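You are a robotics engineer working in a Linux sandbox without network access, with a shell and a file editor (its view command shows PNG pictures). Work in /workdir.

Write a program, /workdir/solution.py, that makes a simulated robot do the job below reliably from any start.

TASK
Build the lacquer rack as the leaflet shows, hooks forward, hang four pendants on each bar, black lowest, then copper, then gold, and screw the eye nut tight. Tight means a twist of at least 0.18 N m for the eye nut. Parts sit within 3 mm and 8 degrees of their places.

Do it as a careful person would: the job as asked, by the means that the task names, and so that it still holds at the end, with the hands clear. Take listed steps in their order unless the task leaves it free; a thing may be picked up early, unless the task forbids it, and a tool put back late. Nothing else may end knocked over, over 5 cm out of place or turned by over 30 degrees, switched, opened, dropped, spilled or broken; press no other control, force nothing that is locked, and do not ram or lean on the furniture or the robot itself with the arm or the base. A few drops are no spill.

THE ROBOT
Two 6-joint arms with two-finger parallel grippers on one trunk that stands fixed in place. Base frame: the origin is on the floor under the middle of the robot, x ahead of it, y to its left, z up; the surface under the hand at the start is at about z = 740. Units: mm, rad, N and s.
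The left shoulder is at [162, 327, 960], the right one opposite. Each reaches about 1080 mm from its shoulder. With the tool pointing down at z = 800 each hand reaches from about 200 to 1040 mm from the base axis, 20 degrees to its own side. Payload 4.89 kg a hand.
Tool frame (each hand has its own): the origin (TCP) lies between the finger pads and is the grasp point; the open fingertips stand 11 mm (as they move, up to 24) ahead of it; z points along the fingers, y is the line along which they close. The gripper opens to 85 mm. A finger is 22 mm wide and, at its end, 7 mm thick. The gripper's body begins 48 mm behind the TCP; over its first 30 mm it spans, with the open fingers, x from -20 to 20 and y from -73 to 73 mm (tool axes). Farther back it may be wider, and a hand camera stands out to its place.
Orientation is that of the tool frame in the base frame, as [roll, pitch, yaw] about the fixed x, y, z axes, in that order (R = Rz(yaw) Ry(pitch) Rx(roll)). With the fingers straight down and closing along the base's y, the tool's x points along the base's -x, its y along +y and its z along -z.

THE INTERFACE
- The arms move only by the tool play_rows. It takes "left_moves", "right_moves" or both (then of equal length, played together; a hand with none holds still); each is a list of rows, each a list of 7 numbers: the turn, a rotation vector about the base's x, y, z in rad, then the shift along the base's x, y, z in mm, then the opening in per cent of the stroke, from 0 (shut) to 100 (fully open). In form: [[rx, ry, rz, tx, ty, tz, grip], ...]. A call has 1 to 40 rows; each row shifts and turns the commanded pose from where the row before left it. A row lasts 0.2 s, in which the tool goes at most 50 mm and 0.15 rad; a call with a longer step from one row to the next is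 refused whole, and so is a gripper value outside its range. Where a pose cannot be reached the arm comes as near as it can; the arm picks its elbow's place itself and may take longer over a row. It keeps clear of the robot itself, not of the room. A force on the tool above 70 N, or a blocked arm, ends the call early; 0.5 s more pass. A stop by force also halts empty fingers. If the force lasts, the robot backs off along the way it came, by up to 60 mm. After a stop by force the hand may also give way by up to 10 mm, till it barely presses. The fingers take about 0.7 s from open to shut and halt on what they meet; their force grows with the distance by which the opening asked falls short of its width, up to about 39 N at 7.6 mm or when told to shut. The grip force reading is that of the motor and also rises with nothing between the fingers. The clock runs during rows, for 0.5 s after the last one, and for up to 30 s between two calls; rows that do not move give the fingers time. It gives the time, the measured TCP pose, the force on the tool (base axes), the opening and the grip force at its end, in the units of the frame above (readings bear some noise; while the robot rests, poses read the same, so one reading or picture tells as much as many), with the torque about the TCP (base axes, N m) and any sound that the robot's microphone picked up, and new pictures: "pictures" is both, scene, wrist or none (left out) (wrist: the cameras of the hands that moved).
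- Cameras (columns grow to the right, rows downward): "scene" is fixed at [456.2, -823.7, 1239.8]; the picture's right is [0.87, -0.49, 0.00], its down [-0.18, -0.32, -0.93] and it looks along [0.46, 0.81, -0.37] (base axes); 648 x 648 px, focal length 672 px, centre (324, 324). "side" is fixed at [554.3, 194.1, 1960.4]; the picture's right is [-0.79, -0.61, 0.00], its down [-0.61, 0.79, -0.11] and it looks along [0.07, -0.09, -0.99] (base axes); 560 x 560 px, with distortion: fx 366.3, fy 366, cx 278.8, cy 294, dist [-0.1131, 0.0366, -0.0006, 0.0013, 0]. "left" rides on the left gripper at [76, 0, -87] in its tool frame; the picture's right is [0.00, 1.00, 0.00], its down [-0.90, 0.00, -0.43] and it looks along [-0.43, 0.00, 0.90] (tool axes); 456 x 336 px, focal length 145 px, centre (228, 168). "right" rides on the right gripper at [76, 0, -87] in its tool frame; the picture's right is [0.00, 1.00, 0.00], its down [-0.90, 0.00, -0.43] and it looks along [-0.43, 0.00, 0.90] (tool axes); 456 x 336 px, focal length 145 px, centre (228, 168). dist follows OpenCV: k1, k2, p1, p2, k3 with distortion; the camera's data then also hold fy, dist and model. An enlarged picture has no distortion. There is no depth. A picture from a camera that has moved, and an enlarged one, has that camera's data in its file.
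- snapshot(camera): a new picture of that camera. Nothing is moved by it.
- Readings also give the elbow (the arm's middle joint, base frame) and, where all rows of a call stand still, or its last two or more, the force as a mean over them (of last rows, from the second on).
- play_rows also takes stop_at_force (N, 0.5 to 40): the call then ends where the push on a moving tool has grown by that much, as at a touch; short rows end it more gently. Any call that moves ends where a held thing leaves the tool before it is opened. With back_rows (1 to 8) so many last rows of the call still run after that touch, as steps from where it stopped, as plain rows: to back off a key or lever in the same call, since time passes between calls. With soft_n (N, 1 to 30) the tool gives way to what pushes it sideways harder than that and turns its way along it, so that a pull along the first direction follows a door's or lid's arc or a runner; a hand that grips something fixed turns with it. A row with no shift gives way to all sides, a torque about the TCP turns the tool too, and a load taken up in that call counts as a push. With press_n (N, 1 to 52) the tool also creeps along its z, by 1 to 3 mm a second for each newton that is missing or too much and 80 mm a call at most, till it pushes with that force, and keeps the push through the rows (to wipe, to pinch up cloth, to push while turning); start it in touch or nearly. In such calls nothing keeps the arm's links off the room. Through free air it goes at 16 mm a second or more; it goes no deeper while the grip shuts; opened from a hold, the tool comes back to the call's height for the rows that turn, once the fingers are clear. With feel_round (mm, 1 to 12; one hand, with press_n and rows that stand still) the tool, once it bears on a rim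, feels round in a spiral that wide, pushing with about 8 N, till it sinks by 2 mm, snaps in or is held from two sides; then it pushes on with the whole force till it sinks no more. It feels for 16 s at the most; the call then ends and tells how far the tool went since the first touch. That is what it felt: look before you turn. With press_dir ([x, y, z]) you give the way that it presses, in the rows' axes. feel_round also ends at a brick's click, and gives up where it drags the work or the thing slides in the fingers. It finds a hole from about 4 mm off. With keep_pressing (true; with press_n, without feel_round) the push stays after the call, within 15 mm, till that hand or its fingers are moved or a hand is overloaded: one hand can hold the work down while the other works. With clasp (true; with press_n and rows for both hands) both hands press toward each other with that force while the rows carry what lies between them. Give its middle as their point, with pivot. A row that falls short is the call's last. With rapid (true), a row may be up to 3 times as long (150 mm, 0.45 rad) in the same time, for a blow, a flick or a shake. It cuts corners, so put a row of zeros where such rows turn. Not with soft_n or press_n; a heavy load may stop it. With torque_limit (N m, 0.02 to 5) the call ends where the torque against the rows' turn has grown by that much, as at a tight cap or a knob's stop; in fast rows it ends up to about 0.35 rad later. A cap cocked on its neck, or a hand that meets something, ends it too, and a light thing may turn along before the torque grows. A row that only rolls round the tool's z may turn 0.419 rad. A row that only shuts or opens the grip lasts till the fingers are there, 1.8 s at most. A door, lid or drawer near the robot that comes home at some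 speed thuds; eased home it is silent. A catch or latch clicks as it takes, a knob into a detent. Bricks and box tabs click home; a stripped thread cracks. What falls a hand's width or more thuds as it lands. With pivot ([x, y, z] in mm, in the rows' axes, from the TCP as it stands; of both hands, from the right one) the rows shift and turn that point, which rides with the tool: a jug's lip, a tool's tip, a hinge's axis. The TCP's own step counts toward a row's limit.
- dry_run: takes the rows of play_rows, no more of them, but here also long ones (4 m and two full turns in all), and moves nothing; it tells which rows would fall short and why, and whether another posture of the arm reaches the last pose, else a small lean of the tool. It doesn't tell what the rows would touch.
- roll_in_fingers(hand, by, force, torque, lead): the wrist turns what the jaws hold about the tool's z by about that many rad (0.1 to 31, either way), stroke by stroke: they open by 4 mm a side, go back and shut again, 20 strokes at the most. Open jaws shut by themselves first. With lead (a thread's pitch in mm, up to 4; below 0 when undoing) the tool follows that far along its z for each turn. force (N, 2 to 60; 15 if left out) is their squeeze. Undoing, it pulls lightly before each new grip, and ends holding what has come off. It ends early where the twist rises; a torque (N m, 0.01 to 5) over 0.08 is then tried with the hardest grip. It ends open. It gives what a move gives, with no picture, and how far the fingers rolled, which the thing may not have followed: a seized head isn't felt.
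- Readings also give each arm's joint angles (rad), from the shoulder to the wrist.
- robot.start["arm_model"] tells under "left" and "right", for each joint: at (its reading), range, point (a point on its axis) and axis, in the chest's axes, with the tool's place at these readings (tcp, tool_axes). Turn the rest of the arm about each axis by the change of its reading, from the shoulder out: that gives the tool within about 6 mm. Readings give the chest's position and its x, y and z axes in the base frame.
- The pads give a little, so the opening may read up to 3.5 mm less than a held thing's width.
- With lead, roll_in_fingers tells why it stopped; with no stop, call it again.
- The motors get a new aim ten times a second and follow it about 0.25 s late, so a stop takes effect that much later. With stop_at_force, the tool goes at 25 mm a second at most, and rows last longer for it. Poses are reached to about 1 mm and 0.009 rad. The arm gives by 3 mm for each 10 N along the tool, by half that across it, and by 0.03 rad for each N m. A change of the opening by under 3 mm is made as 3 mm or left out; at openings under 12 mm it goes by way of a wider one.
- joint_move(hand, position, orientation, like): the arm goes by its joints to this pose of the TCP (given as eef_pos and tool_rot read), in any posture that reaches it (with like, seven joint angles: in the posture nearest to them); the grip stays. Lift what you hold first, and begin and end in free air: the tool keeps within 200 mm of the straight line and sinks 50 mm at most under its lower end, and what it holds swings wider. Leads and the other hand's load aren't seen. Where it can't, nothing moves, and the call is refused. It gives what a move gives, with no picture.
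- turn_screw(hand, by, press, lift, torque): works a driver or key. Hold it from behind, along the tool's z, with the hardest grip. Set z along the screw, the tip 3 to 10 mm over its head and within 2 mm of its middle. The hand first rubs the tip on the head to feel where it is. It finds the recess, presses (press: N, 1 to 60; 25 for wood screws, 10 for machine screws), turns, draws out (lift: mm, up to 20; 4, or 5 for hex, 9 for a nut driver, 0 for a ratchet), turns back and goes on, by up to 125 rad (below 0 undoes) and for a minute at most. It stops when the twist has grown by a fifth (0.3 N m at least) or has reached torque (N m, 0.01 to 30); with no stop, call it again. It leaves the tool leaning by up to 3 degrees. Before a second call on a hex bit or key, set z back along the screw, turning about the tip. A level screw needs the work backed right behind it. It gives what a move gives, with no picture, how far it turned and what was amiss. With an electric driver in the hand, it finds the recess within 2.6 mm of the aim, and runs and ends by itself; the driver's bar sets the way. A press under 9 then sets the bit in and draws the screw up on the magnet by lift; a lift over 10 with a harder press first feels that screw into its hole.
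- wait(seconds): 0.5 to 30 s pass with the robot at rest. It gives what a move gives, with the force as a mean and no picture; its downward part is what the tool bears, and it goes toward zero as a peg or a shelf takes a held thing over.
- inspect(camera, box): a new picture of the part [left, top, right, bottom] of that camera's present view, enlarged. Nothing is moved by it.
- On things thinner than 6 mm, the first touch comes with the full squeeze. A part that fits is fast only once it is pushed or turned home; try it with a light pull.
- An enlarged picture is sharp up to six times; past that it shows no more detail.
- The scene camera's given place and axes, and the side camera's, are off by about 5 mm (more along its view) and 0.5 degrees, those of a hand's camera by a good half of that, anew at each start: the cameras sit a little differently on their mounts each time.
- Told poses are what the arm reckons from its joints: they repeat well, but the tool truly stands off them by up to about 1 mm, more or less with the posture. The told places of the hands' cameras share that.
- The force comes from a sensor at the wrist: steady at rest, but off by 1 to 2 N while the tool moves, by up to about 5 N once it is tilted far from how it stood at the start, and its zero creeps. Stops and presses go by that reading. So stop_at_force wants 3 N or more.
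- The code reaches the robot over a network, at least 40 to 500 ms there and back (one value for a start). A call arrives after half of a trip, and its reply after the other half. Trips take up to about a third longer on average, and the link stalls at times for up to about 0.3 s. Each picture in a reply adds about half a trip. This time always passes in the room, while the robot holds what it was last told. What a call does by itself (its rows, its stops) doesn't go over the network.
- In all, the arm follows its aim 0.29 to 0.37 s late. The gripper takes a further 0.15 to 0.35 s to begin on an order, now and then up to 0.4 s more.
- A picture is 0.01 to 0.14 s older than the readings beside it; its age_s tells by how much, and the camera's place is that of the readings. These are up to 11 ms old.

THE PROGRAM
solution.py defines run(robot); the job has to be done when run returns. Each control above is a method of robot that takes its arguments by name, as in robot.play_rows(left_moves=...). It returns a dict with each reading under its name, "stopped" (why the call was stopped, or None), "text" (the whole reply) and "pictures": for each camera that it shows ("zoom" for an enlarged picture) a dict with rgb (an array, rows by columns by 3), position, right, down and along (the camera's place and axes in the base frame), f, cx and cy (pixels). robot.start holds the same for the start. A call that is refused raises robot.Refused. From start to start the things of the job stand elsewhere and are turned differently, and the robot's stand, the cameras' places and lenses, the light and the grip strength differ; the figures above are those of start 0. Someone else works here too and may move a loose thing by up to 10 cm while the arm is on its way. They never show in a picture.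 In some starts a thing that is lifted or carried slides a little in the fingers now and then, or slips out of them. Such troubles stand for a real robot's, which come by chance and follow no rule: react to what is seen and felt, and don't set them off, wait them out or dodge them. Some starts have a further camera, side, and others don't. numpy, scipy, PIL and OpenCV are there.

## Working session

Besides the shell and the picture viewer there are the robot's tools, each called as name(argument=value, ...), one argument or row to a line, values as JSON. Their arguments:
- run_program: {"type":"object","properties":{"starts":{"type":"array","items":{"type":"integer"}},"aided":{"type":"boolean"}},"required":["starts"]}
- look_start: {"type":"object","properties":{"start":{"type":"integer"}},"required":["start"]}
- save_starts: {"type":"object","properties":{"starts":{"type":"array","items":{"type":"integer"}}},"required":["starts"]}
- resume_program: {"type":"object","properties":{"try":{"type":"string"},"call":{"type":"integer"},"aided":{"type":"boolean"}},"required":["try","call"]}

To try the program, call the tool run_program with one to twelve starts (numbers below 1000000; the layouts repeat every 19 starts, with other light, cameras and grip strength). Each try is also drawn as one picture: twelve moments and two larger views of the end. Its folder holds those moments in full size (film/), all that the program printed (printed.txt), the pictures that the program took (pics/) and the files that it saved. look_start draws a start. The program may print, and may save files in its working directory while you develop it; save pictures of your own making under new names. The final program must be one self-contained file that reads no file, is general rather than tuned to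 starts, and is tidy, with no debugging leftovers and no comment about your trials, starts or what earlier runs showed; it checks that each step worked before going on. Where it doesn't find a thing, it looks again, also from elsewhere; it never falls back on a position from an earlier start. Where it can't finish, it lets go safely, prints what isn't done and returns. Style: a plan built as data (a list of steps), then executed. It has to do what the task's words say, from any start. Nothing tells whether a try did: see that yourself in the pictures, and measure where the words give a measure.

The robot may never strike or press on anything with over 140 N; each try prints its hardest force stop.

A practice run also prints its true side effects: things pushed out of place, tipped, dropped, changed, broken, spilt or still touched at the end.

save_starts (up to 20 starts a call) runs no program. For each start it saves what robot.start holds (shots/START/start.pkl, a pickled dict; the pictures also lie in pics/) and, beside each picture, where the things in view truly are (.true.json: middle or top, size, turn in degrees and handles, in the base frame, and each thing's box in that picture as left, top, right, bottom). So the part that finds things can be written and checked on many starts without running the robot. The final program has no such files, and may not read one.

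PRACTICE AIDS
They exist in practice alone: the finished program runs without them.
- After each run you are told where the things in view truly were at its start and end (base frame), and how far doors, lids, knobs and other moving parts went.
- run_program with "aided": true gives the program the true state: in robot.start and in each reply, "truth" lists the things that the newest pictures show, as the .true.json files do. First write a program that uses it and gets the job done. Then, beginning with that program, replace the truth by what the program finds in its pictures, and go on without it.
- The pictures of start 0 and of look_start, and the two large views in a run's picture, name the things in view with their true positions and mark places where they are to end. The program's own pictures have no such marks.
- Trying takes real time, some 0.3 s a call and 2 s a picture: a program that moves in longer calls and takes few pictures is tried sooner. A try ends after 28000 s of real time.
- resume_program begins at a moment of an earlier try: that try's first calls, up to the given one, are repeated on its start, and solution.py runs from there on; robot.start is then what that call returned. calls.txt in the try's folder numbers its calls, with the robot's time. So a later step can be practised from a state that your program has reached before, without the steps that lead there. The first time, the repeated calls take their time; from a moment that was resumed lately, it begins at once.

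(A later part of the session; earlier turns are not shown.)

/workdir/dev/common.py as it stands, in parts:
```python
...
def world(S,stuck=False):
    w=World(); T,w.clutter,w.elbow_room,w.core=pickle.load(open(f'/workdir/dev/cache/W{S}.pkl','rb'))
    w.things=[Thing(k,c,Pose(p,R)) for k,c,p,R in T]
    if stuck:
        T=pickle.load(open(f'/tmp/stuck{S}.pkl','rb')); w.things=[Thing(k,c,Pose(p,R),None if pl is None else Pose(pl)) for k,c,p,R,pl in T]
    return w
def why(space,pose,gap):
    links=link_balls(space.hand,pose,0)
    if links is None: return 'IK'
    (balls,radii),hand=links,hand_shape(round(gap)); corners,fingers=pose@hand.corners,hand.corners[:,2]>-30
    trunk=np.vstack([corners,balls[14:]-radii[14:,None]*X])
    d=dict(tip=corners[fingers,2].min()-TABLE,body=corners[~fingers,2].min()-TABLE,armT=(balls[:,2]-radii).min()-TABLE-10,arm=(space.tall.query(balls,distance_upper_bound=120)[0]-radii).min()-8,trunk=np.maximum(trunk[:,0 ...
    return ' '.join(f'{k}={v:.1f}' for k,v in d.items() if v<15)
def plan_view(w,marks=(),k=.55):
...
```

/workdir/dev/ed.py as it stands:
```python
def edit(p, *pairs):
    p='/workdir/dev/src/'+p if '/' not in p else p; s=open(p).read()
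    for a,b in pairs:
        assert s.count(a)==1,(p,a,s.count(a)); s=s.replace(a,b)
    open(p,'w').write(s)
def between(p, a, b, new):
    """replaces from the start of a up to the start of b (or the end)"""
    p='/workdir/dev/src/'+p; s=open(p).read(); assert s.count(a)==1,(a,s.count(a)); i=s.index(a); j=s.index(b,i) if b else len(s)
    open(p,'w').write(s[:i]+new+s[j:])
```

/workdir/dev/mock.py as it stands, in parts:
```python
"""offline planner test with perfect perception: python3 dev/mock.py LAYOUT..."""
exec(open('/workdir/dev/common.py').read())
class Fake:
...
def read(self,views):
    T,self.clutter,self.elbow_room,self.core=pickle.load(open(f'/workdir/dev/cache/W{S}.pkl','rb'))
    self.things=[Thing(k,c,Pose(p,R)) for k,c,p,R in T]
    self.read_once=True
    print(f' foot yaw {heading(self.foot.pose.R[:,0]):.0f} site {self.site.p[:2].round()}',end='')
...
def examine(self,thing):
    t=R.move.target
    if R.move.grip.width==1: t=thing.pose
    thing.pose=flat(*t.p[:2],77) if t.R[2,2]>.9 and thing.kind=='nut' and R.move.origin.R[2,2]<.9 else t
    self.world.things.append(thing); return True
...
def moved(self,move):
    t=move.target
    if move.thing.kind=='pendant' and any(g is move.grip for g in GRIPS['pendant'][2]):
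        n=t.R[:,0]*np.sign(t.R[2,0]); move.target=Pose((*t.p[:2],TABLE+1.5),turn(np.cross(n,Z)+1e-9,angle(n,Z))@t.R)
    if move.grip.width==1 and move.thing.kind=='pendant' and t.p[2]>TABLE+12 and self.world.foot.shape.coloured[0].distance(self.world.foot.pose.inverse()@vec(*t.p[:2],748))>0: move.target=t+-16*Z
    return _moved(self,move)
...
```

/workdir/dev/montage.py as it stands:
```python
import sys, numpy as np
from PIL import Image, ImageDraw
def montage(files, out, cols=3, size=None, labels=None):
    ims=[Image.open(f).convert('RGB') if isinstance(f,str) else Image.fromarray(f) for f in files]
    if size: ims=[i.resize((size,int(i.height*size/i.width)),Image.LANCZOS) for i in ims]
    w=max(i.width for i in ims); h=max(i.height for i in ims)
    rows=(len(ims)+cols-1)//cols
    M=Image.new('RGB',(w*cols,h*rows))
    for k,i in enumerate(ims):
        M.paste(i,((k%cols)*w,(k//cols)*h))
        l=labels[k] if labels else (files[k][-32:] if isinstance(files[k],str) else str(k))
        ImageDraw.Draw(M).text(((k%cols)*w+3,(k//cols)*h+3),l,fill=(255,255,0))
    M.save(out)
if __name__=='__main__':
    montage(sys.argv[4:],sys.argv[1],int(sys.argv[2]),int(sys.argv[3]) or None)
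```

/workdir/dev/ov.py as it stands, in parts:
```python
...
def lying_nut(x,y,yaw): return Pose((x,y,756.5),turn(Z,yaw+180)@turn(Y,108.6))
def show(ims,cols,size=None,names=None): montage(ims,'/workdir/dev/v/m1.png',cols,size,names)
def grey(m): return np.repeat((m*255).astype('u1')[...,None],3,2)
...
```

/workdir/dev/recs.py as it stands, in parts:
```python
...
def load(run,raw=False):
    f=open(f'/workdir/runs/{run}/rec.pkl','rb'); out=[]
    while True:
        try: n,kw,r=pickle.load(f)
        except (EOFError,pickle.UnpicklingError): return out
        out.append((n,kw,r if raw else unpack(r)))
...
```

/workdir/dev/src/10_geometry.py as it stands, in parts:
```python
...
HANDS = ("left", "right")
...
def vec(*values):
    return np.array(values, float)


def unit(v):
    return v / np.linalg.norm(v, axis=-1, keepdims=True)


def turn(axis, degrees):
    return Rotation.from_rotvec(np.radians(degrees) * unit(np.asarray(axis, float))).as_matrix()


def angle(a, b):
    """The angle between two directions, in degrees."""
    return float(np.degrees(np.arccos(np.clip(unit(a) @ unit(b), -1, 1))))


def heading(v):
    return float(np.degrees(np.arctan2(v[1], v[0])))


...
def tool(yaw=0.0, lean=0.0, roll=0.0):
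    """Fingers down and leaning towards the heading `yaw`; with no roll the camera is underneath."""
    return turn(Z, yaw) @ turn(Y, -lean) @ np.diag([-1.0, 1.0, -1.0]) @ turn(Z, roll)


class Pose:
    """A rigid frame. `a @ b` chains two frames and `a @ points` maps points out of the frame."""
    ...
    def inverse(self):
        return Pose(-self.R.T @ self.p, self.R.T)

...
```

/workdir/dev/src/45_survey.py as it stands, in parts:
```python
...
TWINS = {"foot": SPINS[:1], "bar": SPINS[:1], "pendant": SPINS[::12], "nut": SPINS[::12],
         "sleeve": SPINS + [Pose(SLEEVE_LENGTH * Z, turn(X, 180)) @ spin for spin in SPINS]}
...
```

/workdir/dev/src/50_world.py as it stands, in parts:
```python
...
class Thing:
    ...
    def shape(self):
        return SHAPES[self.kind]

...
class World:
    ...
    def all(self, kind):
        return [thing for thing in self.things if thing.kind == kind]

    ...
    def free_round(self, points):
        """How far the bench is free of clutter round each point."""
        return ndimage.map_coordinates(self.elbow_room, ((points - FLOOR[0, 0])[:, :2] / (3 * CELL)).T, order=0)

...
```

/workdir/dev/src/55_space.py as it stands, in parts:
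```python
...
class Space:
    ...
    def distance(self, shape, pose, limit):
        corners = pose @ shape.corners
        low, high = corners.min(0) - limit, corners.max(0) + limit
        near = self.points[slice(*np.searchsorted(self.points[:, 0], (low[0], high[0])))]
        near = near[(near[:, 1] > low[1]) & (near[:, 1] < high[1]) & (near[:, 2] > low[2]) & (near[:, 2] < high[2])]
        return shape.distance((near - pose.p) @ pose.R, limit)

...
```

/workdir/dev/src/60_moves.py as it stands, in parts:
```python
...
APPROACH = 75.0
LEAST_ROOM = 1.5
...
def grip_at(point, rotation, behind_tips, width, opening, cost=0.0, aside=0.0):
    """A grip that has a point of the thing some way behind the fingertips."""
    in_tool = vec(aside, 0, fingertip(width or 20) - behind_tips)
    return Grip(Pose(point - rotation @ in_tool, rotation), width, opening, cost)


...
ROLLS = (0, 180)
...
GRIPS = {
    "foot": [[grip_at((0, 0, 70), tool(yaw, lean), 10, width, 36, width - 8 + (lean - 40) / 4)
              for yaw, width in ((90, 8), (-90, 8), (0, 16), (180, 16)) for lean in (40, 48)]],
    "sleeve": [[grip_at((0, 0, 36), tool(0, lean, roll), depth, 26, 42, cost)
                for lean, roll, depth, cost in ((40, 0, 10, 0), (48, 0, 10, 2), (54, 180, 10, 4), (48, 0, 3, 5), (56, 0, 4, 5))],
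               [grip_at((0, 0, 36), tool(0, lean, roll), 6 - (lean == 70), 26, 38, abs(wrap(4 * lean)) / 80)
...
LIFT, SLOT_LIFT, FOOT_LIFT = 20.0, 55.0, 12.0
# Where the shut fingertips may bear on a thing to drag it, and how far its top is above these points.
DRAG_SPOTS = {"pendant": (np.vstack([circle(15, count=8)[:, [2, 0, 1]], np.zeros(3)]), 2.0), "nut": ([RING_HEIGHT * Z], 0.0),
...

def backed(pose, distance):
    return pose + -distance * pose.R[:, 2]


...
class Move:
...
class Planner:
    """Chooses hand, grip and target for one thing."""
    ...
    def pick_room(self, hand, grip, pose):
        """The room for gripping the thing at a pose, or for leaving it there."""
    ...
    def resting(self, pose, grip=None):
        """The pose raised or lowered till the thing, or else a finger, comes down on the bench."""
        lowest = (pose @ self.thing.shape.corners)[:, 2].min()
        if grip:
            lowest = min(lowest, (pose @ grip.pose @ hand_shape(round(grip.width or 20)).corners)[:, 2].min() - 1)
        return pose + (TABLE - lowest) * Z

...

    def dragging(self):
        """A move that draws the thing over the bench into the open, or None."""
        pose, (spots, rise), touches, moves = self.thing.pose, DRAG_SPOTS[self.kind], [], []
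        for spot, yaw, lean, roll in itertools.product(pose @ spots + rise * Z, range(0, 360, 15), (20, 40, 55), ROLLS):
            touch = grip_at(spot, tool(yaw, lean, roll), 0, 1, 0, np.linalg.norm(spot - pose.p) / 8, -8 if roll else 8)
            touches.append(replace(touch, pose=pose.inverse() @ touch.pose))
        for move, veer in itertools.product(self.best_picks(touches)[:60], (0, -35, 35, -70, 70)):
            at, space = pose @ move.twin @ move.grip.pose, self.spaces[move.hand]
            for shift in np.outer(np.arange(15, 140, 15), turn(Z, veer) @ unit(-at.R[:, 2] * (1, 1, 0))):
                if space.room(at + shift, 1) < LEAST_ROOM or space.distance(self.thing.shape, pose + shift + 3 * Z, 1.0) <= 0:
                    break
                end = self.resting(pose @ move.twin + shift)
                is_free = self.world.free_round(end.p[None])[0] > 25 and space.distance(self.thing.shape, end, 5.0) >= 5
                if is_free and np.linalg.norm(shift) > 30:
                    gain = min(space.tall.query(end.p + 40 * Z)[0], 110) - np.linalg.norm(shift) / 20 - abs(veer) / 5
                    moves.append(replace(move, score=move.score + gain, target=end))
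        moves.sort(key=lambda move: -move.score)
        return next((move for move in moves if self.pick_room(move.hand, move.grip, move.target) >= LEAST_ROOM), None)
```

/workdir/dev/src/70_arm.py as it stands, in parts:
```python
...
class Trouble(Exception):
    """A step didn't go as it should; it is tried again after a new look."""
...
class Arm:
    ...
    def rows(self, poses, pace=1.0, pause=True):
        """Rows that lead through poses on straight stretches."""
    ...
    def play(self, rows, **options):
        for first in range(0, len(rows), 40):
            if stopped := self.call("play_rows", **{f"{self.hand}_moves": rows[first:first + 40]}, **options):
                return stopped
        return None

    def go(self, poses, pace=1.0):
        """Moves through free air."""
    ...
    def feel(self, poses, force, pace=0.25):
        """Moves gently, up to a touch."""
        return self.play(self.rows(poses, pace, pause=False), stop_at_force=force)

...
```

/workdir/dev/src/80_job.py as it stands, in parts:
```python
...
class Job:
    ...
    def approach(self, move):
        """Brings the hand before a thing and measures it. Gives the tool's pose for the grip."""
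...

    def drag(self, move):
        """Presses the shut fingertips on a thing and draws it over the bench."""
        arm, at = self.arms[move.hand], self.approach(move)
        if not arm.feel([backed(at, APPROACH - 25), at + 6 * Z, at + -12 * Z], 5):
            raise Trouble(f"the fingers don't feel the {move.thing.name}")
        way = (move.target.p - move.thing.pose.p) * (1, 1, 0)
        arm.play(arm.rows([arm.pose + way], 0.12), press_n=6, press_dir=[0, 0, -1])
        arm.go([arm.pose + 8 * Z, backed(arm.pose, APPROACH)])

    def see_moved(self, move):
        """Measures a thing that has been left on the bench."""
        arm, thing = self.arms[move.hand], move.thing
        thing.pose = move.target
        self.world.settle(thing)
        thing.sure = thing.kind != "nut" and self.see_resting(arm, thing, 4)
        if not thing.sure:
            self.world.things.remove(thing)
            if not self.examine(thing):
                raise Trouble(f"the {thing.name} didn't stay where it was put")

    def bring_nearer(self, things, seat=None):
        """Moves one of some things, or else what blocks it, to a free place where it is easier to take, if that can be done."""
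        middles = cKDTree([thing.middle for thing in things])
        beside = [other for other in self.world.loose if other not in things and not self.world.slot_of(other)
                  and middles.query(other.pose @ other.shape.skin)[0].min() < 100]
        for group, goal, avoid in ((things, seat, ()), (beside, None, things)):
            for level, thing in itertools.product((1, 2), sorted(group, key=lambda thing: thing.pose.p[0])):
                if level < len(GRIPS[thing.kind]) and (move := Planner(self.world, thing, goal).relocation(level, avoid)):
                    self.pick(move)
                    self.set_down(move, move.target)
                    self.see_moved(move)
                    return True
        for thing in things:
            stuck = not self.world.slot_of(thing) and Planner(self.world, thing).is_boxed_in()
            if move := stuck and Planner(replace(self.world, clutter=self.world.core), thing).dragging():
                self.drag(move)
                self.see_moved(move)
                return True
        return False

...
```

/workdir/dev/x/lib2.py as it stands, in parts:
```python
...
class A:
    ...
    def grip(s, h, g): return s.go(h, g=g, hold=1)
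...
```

```bash
cd /workdir; cat dev/src/40_fit.py; sed -n 1,192p dev/src/45_survey.py
```

```text
# ---------------------------------------------------------------- fitting a shape to pictures

OPPONENT = np.array([[0.33, 0.33, 0.33], [1.6, -1.6, 0], [0.5, 0.9, -1.4]], np.float32)


def freedoms(frame=None, **spread):
    """Ways in which a pose may be off, as rows (shift, turn): x, y, z in mm and rx, ry, rz in degrees."""
    axes = np.eye(3) if frame is None else frame
    rows = [np.r_[size * axes[:, "xyz".index(name)], 0, 0, 0] if len(name) == 1 else
            np.r_[0, 0, 0, np.radians(size) * axes[:, "xyz".index(name[1])]] for name, size in spread.items()]
    return np.array(rows)


def outline(shape, pose, view, others=()):
    """The visible outline: its points, their outward normals in the picture, and which are of the shape's colour."""
    eye = pose.inverse() @ view.camera.p
    loops = [(piece.contour(eye), piece.middle, 1, piece in shape.coloured) for piece in shape.pieces]
    loops += [(np.stack([rim, np.roll(rim, 1, 0)], 1), rim.mean(0), -1, True) for rim in shape.holes]
    found = []
    for edges, middle, outward, coloured in loops:
        if not len(edges):
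            continue
        ends = np.clip(view.project(pose @ edges), -600, 1000)
        run = np.r_[0, np.cumsum(np.linalg.norm(ends[:, 1] - ends[:, 0], axis=1) + 1e-6)]
        spacing = max(2.0, run[-1] / 220)
        where = np.interp(np.arange(spacing / 2, run[-1], spacing), run, np.arange(len(run)))
        a, b = edges[where.astype(int)].transpose(1, 0, 2)
        normal = unit(np.cross(b - a, a - eye))
        normal *= outward * np.sign(((a - middle) * normal).sum(1))[:, None]
        found.append(np.c_[a + (where % 1)[:, None] * (b - a), normal, np.full((len(a), 2), (coloured, outward))])
    found = np.vstack(found)
    found = found[view.frames(view.project(pose @ found[:, :3]), 3)]
    points, normals = pose @ found[:, :3], found[:, 3:6] @ pose.R.T
    beside = points + 0.4 * normals
    hidden = shape.hides(pose, view.camera.p, beside, 10.0) & (found[:, 7] > 0) | view.behind_hand(beside)
    for other, place in others:
        hidden |= other.hides(place, view.camera.p, beside, 0.99)
    return points[~hidden], unit(normals @ view.camera.R[:, :2])[~hidden], found[~hidden, 6] > 0


def edge_profile(view, colour, points, normals, coloured, steps):
    """The strength of colour edges along each normal, and how well each suits the rim of that colour."""
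    lines = view.project(points)[:, None] + steps[:, None] * normals[:, None]
    shift = normals[:, None]
    strength = np.linalg.norm((sample(view.rgb, lines + shift) - sample(view.rgb, lines - shift)) @ OPPONENT.T, axis=-1)
    strength /= (sample(view.rgb, lines + 4 * shift) + sample(view.rgb, lines - 4 * shift)).mean(-1) / 2 + 15
    masks = [view.likeness(*shade) for shade in shades(colour)]
    suits = [(0.2 + 0.8 * sample(mask, lines - 1.5 * shift)) * (1 - 0.6 * sample(mask, lines + 2 * shift)) for mask in masks]
    suits = np.where(coloured[:, None], np.max(suits, 0), 0.6)
    return strength, suits * ramp(strength, 0.04, 0.22) * view.frames(lines)


@dataclass
class Fit:
    pose: Pose
    match: float = 0.0   # how much of the outline of the shape's colour lies on suitable edges
    extra: float = 0.0   # the same for the other pieces
    count: int = 0       # how many points of the outline were in view
    worst: float = 0.0   # the match in the worst view

    @property
    def score(self):
        return self.match + self.extra / 2


def clearly_best(expected, other):
    """The expected fit, unless another is clearly better."""
    return other if other.match > expected.match + 0.05 else expected


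def fit(shape, colour, pose, views, free, others=()):
    """Moves a pose within its freedoms till the shape's outline lies on the edges in the views."""
    start, offset, result = pose, np.zeros(len(free)), Fit(pose)
    for scale in (1.0, 0.45, 0.2, 0.08, 0, 0):
        pose, rows = start.nudged(offset @ free), []
        for view in views:
            points, normals, coloured = outline(shape, pose, view, others)
            if coloured.sum() >= 8:
                moved = points + 0.01 * (free[:, None, :3] + np.cross(free[:, None, 3:], points - pose.p))
                slopes = ((view.project(moved) - view.project(points)) * normals).sum(-1).T / 0.01
                rows.append((view, points, normals, coloured, slopes))
        if not rows:
            return Fit(start)
        if scale:
            trials = scale * scatter(len(free), 700)
            score = np.zeros(len(trials))
            for view, points, normals, coloured, slopes in rows:
                swing = scale * np.linalg.norm(slopes, axis=1)
                reach = int(min(2.5 * swing.max(), 150)) + 2
                _, table = edge_profile(view, colour, points, normals, coloured, np.arange(-reach, reach + 1.0))
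                slack = 0.08 * len(free) * np.median(swing)
                table = ndimage.maximum_filter1d(table, 2 * int(slack / 2) + 1)
                table = ndimage.gaussian_filter1d(table, 0.5 + slack / 2)
                index = np.clip(np.rint(slopes @ trials.T).astype(int) + reach, 0, 2 * reach)
                score += np.take_along_axis(table, index, 1).sum(0)
            offset = offset + trials[np.argmax(score * (1 - 0.01 * ((offset + trials) ** 2).sum(1)))]
            continue
        steps, gathered = np.arange(-3, 3.01, 0.25), []
        for view, points, normals, coloured, slopes in rows:
            strength, table = edge_profile(view, colour, points, normals, coloured, steps)
            best = np.argmax(table * np.sqrt(strength) * np.exp(-steps ** 2 / 12), 1)
            strength = strength * (np.abs(steps - steps[best, None]) <= 1.01)
            peak = np.maximum(strength - 0.7 * strength.max(1, keepdims=True), 0)
            gathered.append(np.c_[peak @ steps / (peak.sum(1) + 1e-9), table[np.arange(len(best)), best], coloured, slopes])
        miss, trust, coloured, slopes = np.split(np.vstack(gathered), (1, 2, 3), 1)
        # One more unknown widens the whole outline, as blur and exposure do.
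        slopes, step = np.c_[slopes, np.ones(len(slopes))], np.zeros(len(free) + 1)
        for _ in range(4):
            left = miss[:, 0] - slopes @ step
            weights = trust[:, 0] / (1 + (left / 1.5) ** 2) ** 2 * min(1, 60 / len(left))
            step += np.linalg.solve(slopes.T @ (slopes * weights[:, None]) + np.eye(len(step)),
                                    slopes.T @ (weights * left) - np.r_[offset, 0] - step)
        offset = offset + step[:-1]
        hits, coloured = trust[:, 0] * ramp(np.abs(left), 2.5, 1.0), coloured[:, 0] > 0
        each = np.split(hits, np.cumsum([len(part) for part in gathered])[:-1])
        result = Fit(start.nudged(offset @ free), hits[coloured].mean(), hits[~coloured].sum() / (np.sum(~coloured) + 5) / 0.6,
                     int(coloured.sum()), min((part.sum() + 5) / (len(part) + 10) for part in each))
    return result


# ---------------------------------------------------------------- finding things on the bench

CELL = 2.5
BENCH = np.stack(np.meshgrid(np.arange(200, 1200, CELL), np.arange(-660, 660, CELL), [TABLE], indexing="ij"), -1)[:, :, 0]


@dataclass
class Rest:
    """A way in which a kind of thing lies."""
    pose: Pose            # the thing's frame when its middle is over the origin, at yaw zero
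    yaw_step: float       # how finely its top view must be turned to find it
    twins: tuple = (0,)   # turns that give nearly the same top view
    level: bool = True    # whether it needs nothing to lean on


def leaning(slope):
    return Rest(Pose((0, 0, 1.5 + PENDANT_RADIUS * math.sin(math.radians(slope))), turn(Y, slope - 90)), 30, (0, 180), False)


# The first rest of each kind is the one in which it is laid out.
RESTS = {
    "stocked stand": [Rest(Pose(), 6)],
    "foot": [Rest(Pose((-25, 0, 0)), 6, (0, 180))],
    "bar": [Rest(pose, 3, (0, 180)) for pose in (Pose(), Pose((8, 0, 11), turn(Y, -90)), Pose(HUB_HEIGHT * Z, turn(X, 180)))],
    "sleeve": [Rest(Pose(), 360), Rest(Pose((-27, 0, 13), turn(Y, 90)), 15)],
    "nut": [Rest(Pose((-17, 0, 16.5), turn(Y, 108.6)), 30, tuple(range(0, 360, 45))), Rest(Pose(), 360, (0, 45, 90, 135))],
    "pendant": [Rest(Pose(1.5 * Z, turn(Y, -90)), 360), Rest(Pose(PENDANT_RADIUS * Z), 12), leaning(35), leaning(68)],
}
SPINS = [Pose(R=turn(Z, yaw)) for yaw in range(0, 360, 15)]
# The turns that leave a kind of thing looking the same.
TWINS = {"foot": SPINS[:1], "bar": SPINS[:1], "pendant": SPINS[::12], "nut": SPINS[::12],
         "sleeve": SPINS + [Pose(SLEEVE_LENGTH * Z, turn(X, 180)) @ spin for spin in SPINS]}
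ROUND_AXIS = {"pendant": "x", "nut": "z"}
PENDANT_TINTS = {"black": (0.03, -0.15, -1.75), "copper": (0.53, 0.27, -0.85), "gold": (0.11, 0.62, -0.68)}


def levelled(kind, pose):
    """The nearest pose in which a thing rests on level ground. A nut that lies is rolled about its own axis."""
    if kind == "nut" and pose.R[2, 2] < 0.9:
        pose = pose @ Pose(R=turn(Z, np.degrees(np.arctan(pose.R[2, 1] / pose.R[2, 0]))))
    ups = [pose.R @ twin.R @ rest.pose.R[2] for rest in RESTS[kind] if rest.level for twin in TWINS[kind]]
    ups += [unit(Z - pose.R[2, 0] * pose.R[:, 0] + 1e-9)] * (kind == "pendant")
    up, middle = max(ups, key=lambda up: up[2]), SHAPES[kind].pieces[0].middle
    R = turn(np.cross(up, Z) + 1e-9, angle(up, Z)) @ pose.R
    return Pose(pose @ middle - R @ middle, R)


def within(place, radius):
    """The part of the bench round a place."""
    return np.linalg.norm((BENCH - place)[..., :2], axis=-1) < radius


def bench_colour(views):
    """The commonest colour that a camera sees in the bench's plane."""
    seen = []
    for view in views:
        pixels, shown = view.shows(BENCH[100:320:4, 80:-80:4].reshape(-1, 3))
        seen.append(log_colours(sample(view.rgb, pixels[shown])))
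    seen = np.vstack(seen)
    seen = seen[(seen[:, RED] > 0.03) & (seen[:, YELLOW] > 0.15)]
    near = (np.abs(seen - np.median(seen, 0)) < (0.08, 0.15, 1.0)).all(1)
    return np.median(seen[near], 0)


def top_view(views, measure, height, bodies=()):
    """A measure of the views' pixels as seen from above, at a height over the bench, past some known bodies."""
    points = BENCH + height * Z
    total, weight = np.zeros((2, *BENCH.shape[:2]), np.float32)
    for view in views:
        pixels, shown = view.shows(points)
        steep = shown * (1 - sample(view.silhouette(bodies, 2), pixels)) * np.abs(unit(points - view.camera.p)[..., 2]) ** 4
        total += steep * sample(measure(view), pixels)
        weight += steep
    return total / (weight + 0.02)


def like(*colours):
    return lambda view: view.likeness(*colours)


def not_wood(view):
    return cv2.dilate(1 - view.likeness("wood"), np.ones((3, 3), np.uint8))


def peaks(picture, least, count):
    """The cells of the highest peaks of a map of the bench."""
    cells = np.argwhere((picture == ndimage.maximum_filter(picture, 11)) & (picture > least))
    return sorted(map(tuple, cells), key=lambda cell: -picture[cell])[:count]


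def likely_places(views, kind, colours, rest, area, count, others=()):
    """The places (x, y, yaw) within an area where the top view looks most like a thing at rest."""
    bodies = [rest.pose @ piece.corners for piece in SHAPES[kind].coloured]
    corners, colours = np.vstack(bodies), [*colours, *PENDANT_TINTS] if kind == "stocked stand" else colours
    height = (corners[:, 2].max() + corners[:, 2].min()) / 2
    known = [pose @ piece.corners for shape, pose in others for piece in shape.coloured]
    picture = top_view(views, like(*colours), height, [body for body in known if body[:, 2].max() > TABLE + height + 3])
    half = int(np.linalg.norm(corners[:, :2], axis=1).max() / CELL) + 8
    best, yaws = np.zeros((2, *picture.shape))
    for yaw in np.arange(0, 180, rest.yaw_step):
        stamp = np.zeros((2 * half + 1, 2 * half + 1), np.uint8)
        for body in bodies:
            cells = (body @ turn(Z, yaw).T)[:, 1::-1] / CELL + half
            cv2.fillConvexPoly(stamp, cv2.convexHull((cells * 16).astype(np.int32)), 1, shift=4)
        away = ndimage.distance_transform_edt(stamp == 0)
        around = (away > 2) & (away < 7)
        score = area * cv2.filter2D(picture, -1, stamp / stamp.sum() - around / around.sum())
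        yaws[score > best], best = yaw, np.maximum(best, score)
    return [(*BENCH[cell][:2], yaws[cell]) for cell in peaks(best, 0.08, count)]


def nearest_views(views, place):
    """The four views that show a place best from above."""
    views = [view for view in views if view.frames(view.project(place), -20) and unit(view.camera.p - place)[2] > 0.5]
    return sorted(views, key=lambda view: np.linalg.norm(view.camera.p - place) / view.focal)[:4]


def resting_freedoms(kind, pose, spread, tilted=False):
    """The ways in which a thing that rests may be off by about `spread` mm."""
    swing = np.degrees(spread / np.linalg.norm(SHAPES[kind].corners @ pose.R[:2].T, axis=1).max())
    free = [freedoms(x=spread, y=spread)]
    if kind != "sleeve" or abs(pose.R[2, 2]) < 0.9:
        free.append(freedoms(rz=swing))
    if kind == "nut" and pose.R[2, 2] < 0.9:
        free.append(freedoms(pose.R, rz=10))
    if tilted:
        free += [freedoms(z=spread), freedoms(pose.R, rx=swing, ry=2 * spread, rz=swing)]
    return np.vstack(free)


def slot_freedoms(pose):
    return freedoms(pose.R, x=1.5, y=2, z=0.5, rx=3, ry=2)


def search(views, kind, colour, area, count, others, rests, tilted=False):
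    """Fits of the things of a kind that the views show within an area, the best first."""
    found, distinct = [], []
    for rest, shade in itertools.product(rests, shades(colour)):
        for x, y, yaw in likely_places(views, kind, shade, rest, area, count, others):
            seeing = nearest_views(views, vec(x, y, TABLE + 15))
            for pose in (flat(x, y, yaw + twin) @ rest.pose for twin in rest.twins):
                found.append(fit(SHAPES[kind], colour, pose, seeing, resting_freedoms(kind, pose, 4.0, tilted), others))
    for one in sorted(found, key=lambda one: -one.score):
        skin = one.pose @ SHAPES[kind].skin
        if tilted or all(SHAPES[kind].distance(other.pose.inverse() @ skin) > 0 for other in distinct):
            distinct.append(one)
    return distinct


def best_spin(views, kind, colour, pose, free, others):
    """The best fit of a thing whose turn about its own round axis isn't known."""
    if kind not in ROUND_AXIS:
        return fit(SHAPES[kind], colour, pose, views, free, others)
    axis = ROUND_AXIS[kind]
    free = np.vstack([free, freedoms(pose.R, **{"r" + axis: 8})])
    spins = [Pose(R=turn(np.eye(3)["xyz".index(axis)], spin)) for spin in range(0, 360, 30)]
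    fits = [fit(SHAPES[kind], colour, pose @ spin, views, free, others) for spin in spins]
    most = max(one.count for one in fits)
    return max(fits, key=lambda one: one.match * (one.count + most))


def can_lie(kind, pose, others):
    """Whether a thing at a pose touches the bench or one of some other things, and stays out of them all."""
    skin = pose @ SHAPES[kind].skin
    return -4 < min([skin[:, 2].min() - TABLE] + [shape.distance(place.inverse() @ skin, 6.0) for shape, place in others]) < 6


def search_fallen(views, kind, colour, area, others):
    """Fits of a thing that may lie any way up, on the bench or on something low."""
    rests = [replace(rest, pose=rest.pose + lift * Z) for rest in RESTS[kind] for lift in (0, 9, 18)]
    found = [one for one in search(views, kind, colour, area, 2, others, rests, True) if can_lie(kind, one.pose, others)]
    return [best_spin(views, kind, colour, one.pose, resting_freedoms(kind, one.pose, 1.2, True), others) for one in found[:3]]


def pendant_colour(views, pose):
    """The colour of the pendant that stands in a slot, or None if none is seen there."""
    face = np.array([(0, y, z) for y in (-19, -15, -11, 11, 15, 19) for z in range(0, 17, 4) if math.hypot(y, z) < 22])
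    seen = [np.zeros((0, 3))]
    for view in views:
        ray = unit(pose.inverse() @ view.camera.p)
        if abs(ray[0]) > 0.2 and ray[2] > 0.6:
            pixels, shown = view.shows(pose @ face)
            shown &= ~SHAPES["pendant"].hides(pose @ Pose(36 * np.sign(ray[0]) * X), view.camera.p, pose @ face)
            seen.append(sample(view.tint, pixels[shown]))
    seen = np.vstack(seen)
    if len(seen) < 10:
        return None
    misses = {colour: np.linalg.norm((np.median(seen, 0) - tint) * (1, 0.7, 0.35)) for colour, tint in PENDANT_TINTS.items()}
    colour = min(misses, key=misses.get)
    return colour if misses[colour] < 0.27 else None
```

```bash
cd /workdir; cp -r dev/src dev/src_ctx10a; cat > /tmp/e1.py <<'EOF'
exec(open('/workdir/dev/ed.py').read())
F='/workdir/dev/src/60_moves.py'
s=open(F).read()
a=s.index('# Where the shut fingertips may bear'); b=s.index('\n\ndef backed')
s=s[:a]+'RAKE_OPENING = 14.0\n'+s[b:]
a=s.index('    def dragging(self):')
s=s[:a]+'''    def rakes(self):
        """Poses of the hand that have the edge of the fingertips down behind the thing, each with the way that it faces."""
        corners, middle = self.thing.pose @ self.thing.shape.corners, self.thing.middle
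        ground = vec(*middle[:2], corners[:, 2].min() + 1)
        for yaw, lean, roll in itertools.product(range(0, 360, 10), (20, 30, 40, 55), ROLLS):
            ahead = turn(Z, yaw) @ X
            beyond = ((corners - ground) @ (ahead + math.tan(math.radians(lean)) * Z)).max() + 5
            rake = grip_at(ground + beyond * ahead, tool(yaw, lean, roll), 0, RAKE_OPENING, RAKE_OPENING, beyond / 10, -11 if roll else 11)
            yield replace(rake, pose=self.thing.pose.inverse() @ rake.pose), ahead

    def raking(self):
        """A move that draws the thing over the bench into the open, or None."""
        pose, moves = self.thing.pose, []
        for (rake, ahead), hand in itertools.product(self.rakes(), HANDS):
            at, space, room = pose @ rake.pose, self.spaces[hand], self.pick_room(hand, rake, pose)
            for veer in (0, -20, 20) if room >= LEAST_ROOM else ():
                least = room
                for shift in np.outer(np.arange(15, 170, 15), turn(Z, veer) @ -ahead):
                    least = space.room(at + shift, RAKE_OPENING, limit=least)
                    if least < LEAST_ROOM or space.distance(self.thing.shape, pose + shift + 3 * Z, 1.0) <= 0:
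                        break
                    end = self.resting(pose + shift)
                    is_free = self.world.free_round(end.p[None])[0] > 25 and space.distance(self.thing.shape, end, 5.0) >= 5
                    if is_free and np.linalg.norm(shift) > 30:
                        gain = min(space.tall.query(end.p + 40 * Z)[0], 110) - np.linalg.norm(shift) / 20 - abs(veer) / 4
                        moves.append(Move(self.thing, hand, rake, Pose(), self.lift, 2 * least + gain - rake.cost, end))
        moves.sort(key=lambda move: -move.score)
        return next((move for move in moves if self.pick_room(move.hand, move.grip, Pose((*move.target.p[:2], pose.p[2]), pose.R)) >= LEAST_ROOM), None)
'''
open(F,'w').write(s)
F='/workdir/dev/src/80_job.py'
between(F,'    def drag(self, move):','    def see_moved','''    def rake(self, move):
        """Sets the fingertips down behind a thing and draws it over the bench."""
        arm, at = self.arms[move.hand], self.approach(move)
        arm.feel([backed(at, APPROACH - 25), at, at + -6 * Z], 5)
        if arm.pose.p[2] > at.p[2] + 3:
            arm.go([backed(at, APPROACH)], 0.5)
            raise Trouble(f"the fingers don't get behind the {move.thing.name}")
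        way = (move.target.p - move.thing.pose.p) * (1, 1, 0)
        arm.play(arm.rows([arm.pose + way + 5 * unit(way)], 0.12), press_n=4, press_dir=[0, 0, -1])
        arm.go([backed(arm.pose + 3 * (Z - unit(way)), APPROACH)], 0.5)

''')
edit(F,('thing).dragging():\n                self.drag(move)','thing).raking():\n                self.rake(move)'))
edit('/workdir/dev/mock.py',("R.move.grip.width==1:","R.move.grip.width==RAKE_OPENING:"),("move.grip.width==1 and","move.grip.width==RAKE_OPENING and"))
EOF
cat dev/ed.py; python3 /tmp/e1.py; sed -n '/def rake/,/def see_moved/p' dev/src/80_job.py; export OMP_NUM_THREADS=1 OPENBLAS_NUM_THREADS=1; timeout 500 python3 dev/mock.py 1 -a
```

```text
def edit(p, *pairs):
    p='/workdir/dev/src/'+p if '/' not in p else p; s=open(p).read()
    for a,b in pairs:
        assert s.count(a)==1,(p,a,s.count(a)); s=s.replace(a,b)
    open(p,'w').write(s)
def between(p, a, b, new):
    """replaces from the start of a up to the start of b (or the end)"""
    p='/workdir/dev/src/'+p; s=open(p).read(); assert s.count(a)==1,(a,s.count(a)); i=s.index(a); j=s.index(b,i) if b else len(s)
    open(p,'w').write(s[:i]+new+s[j:])
1: foot yaw -176 site [ 570. -120.]  bar (645,-157) r L1 w22 lean0>0 s12 -> (590,-450);  bar (986,-119) r L1 w5 lean35>-0 s7 -> (860,210);  sleeve (1002,-386) r L1 w26 lean20>0 s10 -> (830,-210);Traceback (most recent call last):
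  File "/tmp/e1.py", line 38, in <module>
    between(F,'    def drag(self, move):','    def see_moved','''    def rake(self, move):
    ~~~~~~~^^^^^^^^^^^^^^^^^^^^^^^^^^^^^^^^^^^^^^^^^^^^^^^^^^^^^^^^^^^^^^^^^^^^^^^^^^^^^^^
            """Sets the fingertips down behind a thing and draws it over the bench."""
            ^^^^^^^^^^^^^^^^^^^^^^^^^^^^^^^^^^^^^^^^^^^^^^^^^^^^^^^^^^^^^^^^^^^^^^^^^^
    ...<8 lines>...
    
    
    ''')
    ^^^^
  File "<string>", line 8, in between
FileNotFoundError: [Errno 2] No such file or directory: '/workdir/dev/src//workdir/dev/src/80_job.py'
Traceback (most recent call last):
  File "/workdir/dev/mock.py", line 109, in <module>
    try: run(R)
         ~~~^^^
  File "src", line 2132, in run
  File "src", line 2119, in carry_out
  File "src", line 2035, in lay_out
  File "src", line 1881, in bring_nearer
AttributeError: 'Planner' object has no attribute 'dragging'
```

```bash
cd /workdir; cat > /tmp/e2.py <<'EOF'
exec(open('/workdir/dev/ed.py').read())
F='80_job.py'
between(F,'    def drag(self, move):','    def see_moved','''    def rake(self, move):
        """Sets the fingertips down behind a thing and draws it over the bench."""
        arm, at = self.arms[move.hand], self.approach(move)
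        arm.feel([backed(at, APPROACH - 25), at, at + -6 * Z], 5)
        if arm.pose.p[2] > at.p[2] + 3:
            arm.go([backed(at, APPROACH)], 0.5)
            raise Trouble(f"the fingers don't get behind the {move.thing.name}")
        way = (move.target.p - move.thing.pose.p) * (1, 1, 0)
        arm.play(arm.rows([arm.pose + way + 5 * unit(way)], 0.12), press_n=4, press_dir=[0, 0, -1])
        arm.go([backed(arm.pose + 3 * (Z - unit(way)), APPROACH)], 0.5)

''')
edit(F,('thing).dragging():\n                self.drag(move)','thing).raking():\n                self.rake(move)'))
edit('/workdir/dev/mock.py',("R.move.grip.width==1:","R.move.grip.width==RAKE_OPENING:"),("move.grip.width==1 and","move.grip.width==RAKE_OPENING and"))
EOF
python3 /tmp/e2.py; export OMP_NUM_THREADS=1 OPENBLAS_NUM_THREADS=1; timeout 500 python3 dev/mock.py 1 -a
```

```text
1: foot yaw -176 site [ 570. -120.]  bar (645,-157) r L1 w22 lean0>0 s12 -> (590,-450);  bar (986,-119) r L1 w5 lean35>-0 s7 -> (860,210);  sleeve (1002,-386) r L1 w26 lean20>0 s10 -> (830,-210);  bar (590,-450) r L0 w22 lean40>-99 s11;  bar (915,-149) r L0 w22 lean40>90 s10;  bar (860,210) l L0 w22 lean40>-0 s9;TROUBLE no grip on the nut is free rack 19
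   [182 calls, sim 619 s, cpu 31 s]
```

```bash
cd /workdir; export OMP_NUM_THREADS=1 OPENBLAS_NUM_THREADS=1; cat > /tmp/t1.py <<'EOF'
exec(open('/workdir/dev/common.py').read())
w=world(1,True); nut=w.all('nut')[0]; print(nut.pose.p,nut.pose.R[:,2])
w2=replace(w,clutter=w.core); P=Planner(w2,nut)
res=[]
for rake,ahead in P.rakes():
    if abs(heading(ahead))<31:
        at=nut.pose@rake.pose
        res.append((heading(ahead),angle(at.R[:,2],-Z),at.R[2,0]>0,at.p.round(),round(P.pick_room('right',rake,nut.pose),1),why(P.spaces['right'],at,14)))
for r in res:
    if r[-1]!='IK': print(*[round(x) if isinstance(x,float) else x for x in r])
for z in (750,770,790,810,830,850,880):
    C=w.core[(abs(w.core[:,2]-z)<4)&(w.core[:,0]>960)&(abs(w.core[:,1]+390)<130)]
    print(z,[ (x,(C[(abs(C[:,0]-x)<8)&(C[:,1]<-390),1].max(initial=-999).round(),C[(abs(C[:,0]-x)<8)&(C[:,1]>-390),1].min(initial=0).round())) for x in range(980,1180,25)].__repr__().replace('np.float64',''))
im=plan_view(w2,[(nut.middle,(255,0,0))]); cv2.imwrite('/workdir/dev/v/m1.png',im[...,::-1])
EOF
python3 /tmp/t1.py
```

```text
[1109.51 -382.17  756.5 ] [-0.92 -0.21 -0.32]
750 [(980, ((-490.0), (0.0))), (1005, ((-468.0), (-325.0))), (1030, ((-468.0), (-325.0))), (1055, ((-468.0), (-325.0))), (1080, ((-468.0), (-325.0))), (1105, ((-468.0), (-325.0))), (1130, ((-468.0), (-325.0))), (1155, ((-460.0), (-325.0)))]
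770 [(980, ((-490.0), (0.0))), (1005, ((-468.0), (-288.0))), (1030, ((-468.0), (-288.0))), (1055, ((-468.0), (-280.0))), (1080, ((-468.0), (-295.0))), (1105, ((-468.0), (-325.0))), (1130, ((-468.0), (-325.0))), (1155, ((-460.0), (-325.0)))]
790 [(980, ((-498.0), (0.0))), (1005, ((-468.0), (0.0))), (1030, ((-468.0), (0.0))), (1055, ((-468.0), (-265.0))), (1080, ((-468.0), (-288.0))), (1105, ((-468.0), (-325.0))), (1130, ((-468.0), (-325.0))), (1155, ((-460.0), (-325.0)))]
810 [(980, ((-999.0), (0.0))), (1005, ((-468.0), (0.0))), (1030, ((-468.0), (0.0))), (1055, ((-468.0), (-265.0))), (1080, ((-468.0), (-272.0))), (1105, ((-468.0), (-325.0))), (1130, ((-468.0), (-325.0))), (1155, ((-460.0), (-325.0)))]
830 [(980, ((-999.0), (0.0))), (1005, ((-468.0), (0.0))), (1030, ((-468.0), (-302.0))), (1055, ((-468.0), (-318.0))), (1080, ((-468.0), (-325.0))), (1105, ((-468.0), (-325.0))), (1130, ((-468.0), (-325.0))), (1155, ((-460.0), (-325.0)))]
850 [(980, ((-999.0), (0.0))), (1005, ((-468.0), (0.0))), (1030, ((-468.0), (-318.0))), (1055, ((-468.0), (-318.0))), (1080, ((-468.0), (-325.0))), (1105, ((-468.0), (-325.0))), (1130, ((-468.0), (-325.0))), (1155, ((-460.0), (-325.0)))]
880 [(980, ((-999.0), (0.0))), (1005, ((-468.0), (0.0))), (1030, ((-468.0), (-310.0))), (1055, ((-468.0), (-318.0))), (1080, ((-468.0), (-318.0))), (1105, ((-468.0), (-318.0))), (1130, ((-468.0), (-318.0))), (1155, ((-460.0), (-325.0)))]
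```

View /workdir/shots/1/pics/000_scene.png

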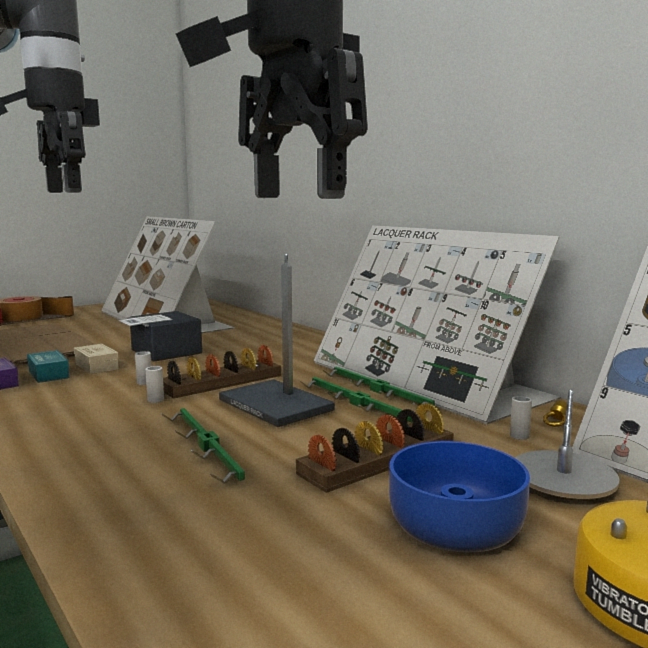

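```bash
cd /workdir; export OMP_NUM_THREADS=1 OPENBLAS_NUM_THREADS=1; cat > /tmp/t1.py <<'EOF'
exec(open('/workdir/dev/common.py').read())
w=world(1,True); nut=w.all('nut')[0]; print(nut.pose.p,nut.pose.R[:,2])
w2=replace(w,clutter=w.core); P=Planner(w2,nut)
for lv in range(3):
  for g in GRIPS['nut'][lv]:
    for tw in TWINS['nut']:
        at=nut.pose@tw@g.pose
        if at.R[2,2]<-.5 and abs(heading(at.R[:,2]))<50 and why(P.spaces['right'],at,20)!='IK':
            print(lv,round(heading(at.R[:,2])),round(angle(at.R[:,2],-Z)),at.R[2,0]>0,at.p.round(),g.opening,round(P.pick_room('right',g,nut.pose@tw),1),why(P.spaces['right'],at,g.opening))
EOF
python3 /tmp/t1.py; python3 - <<'EOF'
import json,glob
for f in glob.glob('/workdir/shots/1/pics/*.true.json'):
    for t in json.load(open(f))['things']: print(f[-16:],t['name'],t['centre'],t.get('size'),t['yaw'])
EOF
```

```text
[1109.51 -382.17  756.5 ] [-0.92 -0.21 -0.32]
1 13 43 False [1091. -386.  770.] 46 -0.1 tip=8.3 arm=12.3 hand=3.1
1 13 52 True [1089. -387.  767.] 46 -26.6 tip=7.1 arm=-26.6 hand=1.4
2 -32 52 False [1090. -374.  775.] 46 -8.3 arm=-8.3 hand=-2.6
2 -32 52 True [1090. -374.  775.] 46 -8.3 arm=-8.3 hand=-2.6
2 -17 38 False [1092. -379.  772.] 46 -8.3 tip=9.6 arm=2.4 hand=-7.1
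2 -17 38 True [1092. -379.  772.] 46 -8.3 tip=9.6 arm=2.4 hand=-7.1
2 -17 42 False [1091. -379.  771.] 46 -3.7 tip=9.2 arm=6.7 hand=-5.7
2 -17 52 False [1088. -378.  768.] 46 -31.3 tip=7.8 body=8.3 arm=-31.3 hand=-7.8
2 -2 33 False [1093. -383.  773.] 38 -5.5 tip=9.2 hand=-5.5
2 -2 38 False [1091. -383.  772.] 38 -2.8 tip=8.7 hand=-2.8
2 -2 42 False [1090. -383.  771.] 38 -1.0 tip=8.3 arm=13.5 hand=-2.1
2 -2 52 False [1087. -383.  768.] 38 -35.6 tip=7.0 body=8.3 arm=-35.6 hand=-2.4
2 13 33 False [1093. -386.  773.] 38 -1.2 tip=9.2 arm=11.4 hand=5.4
2 13 33 True [1093. -386.  773.] 38 -1.2 tip=9.2 arm=11.4 hand=5.4
2 13 38 False [1091. -386.  772.] 38 -1.2 tip=8.7 arm=11.9 hand=3.8
2 13 38 True [1091. -386.  772.] 38 -1.2 tip=8.7 arm=11.9 hand=3.8
2 13 42 False [1090. -386.  771.] 38 -1.2 tip=8.3 arm=12.8 hand=3.8
2 13 42 True [1090. -386.  771.] 38 -1.2 tip=8.3 arm=12.8 hand=3.8
2 13 52 False [1088. -387.  768.] 38 -26.7 tip=7.0 body=8.3 arm=-26.7 hand=1.7
2 13 52 True [1088. -387.  768.] 38 -26.7 tip=7.0 arm=-26.7 hand=1.7
2 28 38 False [1093. -389.  772.] 38 -18.2 tip=8.7 arm=-18.2 hand=-3.9
2 28 38 True [1093. -389.  772.] 38 -18.2 tip=8.7 arm=-18.2 hand=-3.9
2 28 42 False [1092. -390.  771.] 38 -17.9 tip=8.3 arm=-17.9 hand=-4.5
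2 28 42 True [1092. -390.  771.] 38 -17.9 tip=8.3 arm=-17.9 hand=-4.5
2 28 52 False [1089. -391.  768.] 38 -19.1 tip=7.0 body=8.3 arm=-19.1 hand=-7.9
2 28 52 True [1089. -391.  768.] 38 -19.1 tip=7.0 arm=-19.1 hand=-7.9
2 43 52 False [1092. -395.  768.] 46 -36.2 tip=7.8 body=8.3 arm=-36.2 hand=-6.2
2 43 52 True [1092. -395.  768.] 46 -36.2 tip=7.8 arm=-36.2 hand=-6.2
0_side.true.json rack foot [802.0, -78.0, 859.0] [160.0, 110.0, 238.0] -87.0
0_side.true.json spacer sleeve [664.0, 66.0, 767.0] [26.0, 26.0, 54.0] 180.0
0_side.true.json hook bar [633.0, -156.0, 748.0] [245.0, 45.0, 16.0] -99.0
0_side.true.json black fan pendant [705.0, 85.0, 770.0] [50.0, 3.0, 49.0] -90.0
0_side.true.json black fan pendant [741.0, -325.0, 770.0] [50.0, 3.0, 49.0] -90.0
0_side.true.json black fan pendant [813.0, 85.0, 770.0] [50.0, 3.0, 49.0] -90.0
0_side.true.json black fan pendant [849.0, -325.0, 770.0] [50.0, 3.0, 49.0] -90.0
0_side.true.json spacer sleeve [685.0, 169.0, 767.0] [26.0, 26.0, 54.0] 82.0
0_side.true.json hook bar [903.0, -150.0, 748.0] [245.0, 45.0, 16.0] -89.0
0_side.true.json copper fan pendant [705.0, -325.0, 770.0] [50.0, 3.0, 49.0] -90.0
0_side.true.json copper fan pendant [777.0, 85.0, 770.0] [50.0, 3.0, 49.0] -90.0
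0_side.true.json copper fan pendant [813.0, -325.0, 770.0] [50.0, 3.0, 49.0] -90.0
0_side.true.json copper fan pendant [885.0, 85.0, 770.0] [50.0, 3.0, 49.0] -90.0
0_side.true.json spacer sleeve [1002.0, -386.0, 767.0] [26.0, 26.0, 54.0] -94.0
0_side.true.json hook bar [974.0, -120.0, 748.0] [245.0, 45.0, 16.0] -90.0
0_side.true.json gold fan pendant [741.0, 85.0, 770.0] [50.0, 3.0, 49.0] -90.0
_scene.true.json rack foot [802.0, -78.0, 859.0] [160.0, 110.0, 238.0] -87.0
_scene.true.json spacer sleeve [664.0, 66.0, 767.0] [26.0, 26.0, 54.0] 180.0
_scene.true.json hook bar [633.0, -156.0, 748.0] [245.0, 45.0, 16.0] -99.0
_scene.true.json black fan pendant [705.0, 85.0, 770.0] [50.0, 3.0, 49.0] -90.0
_scene.true.json black fan pendant [741.0, -325.0, 770.0] [50.0, 3.0, 49.0] -90.0
_scene.true.json black fan pendant [813.0, 85.0, 770.0] [50.0, 3.0, 49.0] -90.0
_scene.true.json black fan pendant [849.0, -325.0, 770.0] [50.0, 3.0, 49.0] -90.0
_scene.true.json spacer sleeve [685.0, 169.0, 767.0] [26.0, 26.0, 54.0] 82.0
_scene.true.json hook bar [903.0, -150.0, 748.0] [245.0, 45.0, 16.0] -89.0
_scene.true.json copper fan pendant [705.0, -325.0, 770.0] [50.0, 3.0, 49.0] -90.0
_scene.true.json copper fan pendant [777.0, 85.0, 770.0] [50.0, 3.0, 49.0] -90.0
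_scene.true.json copper fan pendant [813.0, -325.0, 770.0] [50.0, 3.0, 49.0] -90.0
_scene.true.json copper fan pendant [885.0, 85.0, 770.0] [50.0, 3.0, 49.0] -90.0
_scene.true.json spacer sleeve [1002.0, -386.0, 767.0] [26.0, 26.0, 54.0] -94.0
_scene.true.json hook bar [974.0, -120.0, 748.0] [245.0, 45.0, 16.0] -90.0
_scene.true.json gold fan pendant [741.0, 85.0, 770.0] [50.0, 3.0, 49.0] -90.0
_right.true.json rack foot [802.0, -78.0, 859.0] [160.0, 110.0, 238.0] -87.0
_right.true.json spacer sleeve [664.0, 66.0, 767.0] [26.0, 26.0, 54.0] 180.0
_right.true.json hook bar [633.0, -156.0, 748.0] [245.0, 45.0, 16.0] -99.0
_right.true.json black fan pendant [705.0, 85.0, 770.0] [50.0, 3.0, 49.0] -90.0
_right.true.json black fan pendant [741.0, -325.0, 770.0] [50.0, 3.0, 49.0] -90.0
_right.true.json black fan pendant [813.0, 85.0, 770.0] [50.0, 3.0, 49.0] -90.0
_right.true.json black fan pendant [849.0, -325.0, 770.0] [50.0, 3.0, 49.0] -90.0
_right.true.json spacer sleeve [685.0, 169.0, 767.0] [26.0, 26.0, 54.0] 82.0
_right.true.json hook bar [903.0, -150.0, 748.0] [245.0, 45.0, 16.0] -89.0
_right.true.json copper fan pendant [705.0, -325.0, 770.0] [50.0, 3.0, 49.0] -90.0
_right.true.json copper fan pendant [777.0, 85.0, 770.0] [50.0, 3.0, 49.0] -90.0
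_right.true.json copper fan pendant [813.0, -325.0, 770.0] [50.0, 3.0, 49.0] -90.0
_right.true.json copper fan pendant [885.0, 85.0, 770.0] [50.0, 3.0, 49.0] -90.0
_right.true.json spacer sleeve [1002.0, -386.0, 767.0] [26.0, 26.0, 54.0] -94.0
_right.true.json hook bar [974.0, -120.0, 748.0] [245.0, 45.0, 16.0] -90.0
_right.true.json gold fan pendant [741.0, 85.0, 770.0] [50.0, 3.0, 49.0] -90.0
0_left.true.json rack foot [802.0, -78.0, 859.0] [160.0, 110.0, 238.0] -87.0
0_left.true.json spacer sleeve [664.0, 66.0, 767.0] [26.0, 26.0, 54.0] 180.0
0_left.true.json hook bar [633.0, -156.0, 748.0] [245.0, 45.0, 16.0] -99.0
0_left.true.json black fan pendant [705.0, 85.0, 770.0] [50.0, 3.0, 49.0] -90.0
0_left.true.json black fan pendant [741.0, -325.0, 770.0] [50.0, 3.0, 49.0] -90.0
0_left.true.json black fan pendant [813.0, 85.0, 770.0] [50.0, 3.0, 49.0] -90.0
0_left.true.json black fan pendant [849.0, -325.0, 770.0] [50.0, 3.0, 49.0] -90.0
0_left.true.json spacer sleeve [685.0, 169.0, 767.0] [26.0, 26.0, 54.0] 82.0
0_left.true.json hook bar [903.0, -150.0, 748.0] [245.0, 45.0, 16.0] -89.0
0_left.true.json copper fan pendant [705.0, -325.0, 770.0] [50.0, 3.0, 49.0] -90.0
0_left.true.json copper fan pendant [777.0, 85.0, 770.0] [50.0, 3.0, 49.0] -90.0
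0_left.true.json copper fan pendant [813.0, -325.0, 770.0] [50.0, 3.0, 49.0] -90.0
0_left.true.json copper fan pendant [885.0, 85.0, 770.0] [50.0, 3.0, 49.0] -90.0
0_left.true.json spacer sleeve [1002.0, -386.0, 767.0] [26.0, 26.0, 54.0] -94.0
0_left.true.json hook bar [974.0, -120.0, 748.0] [245.0, 45.0, 16.0] -90.0
0_left.true.json gold fan pendant [741.0, 85.0, 770.0] [50.0, 3.0, 49.0] -90.0
```

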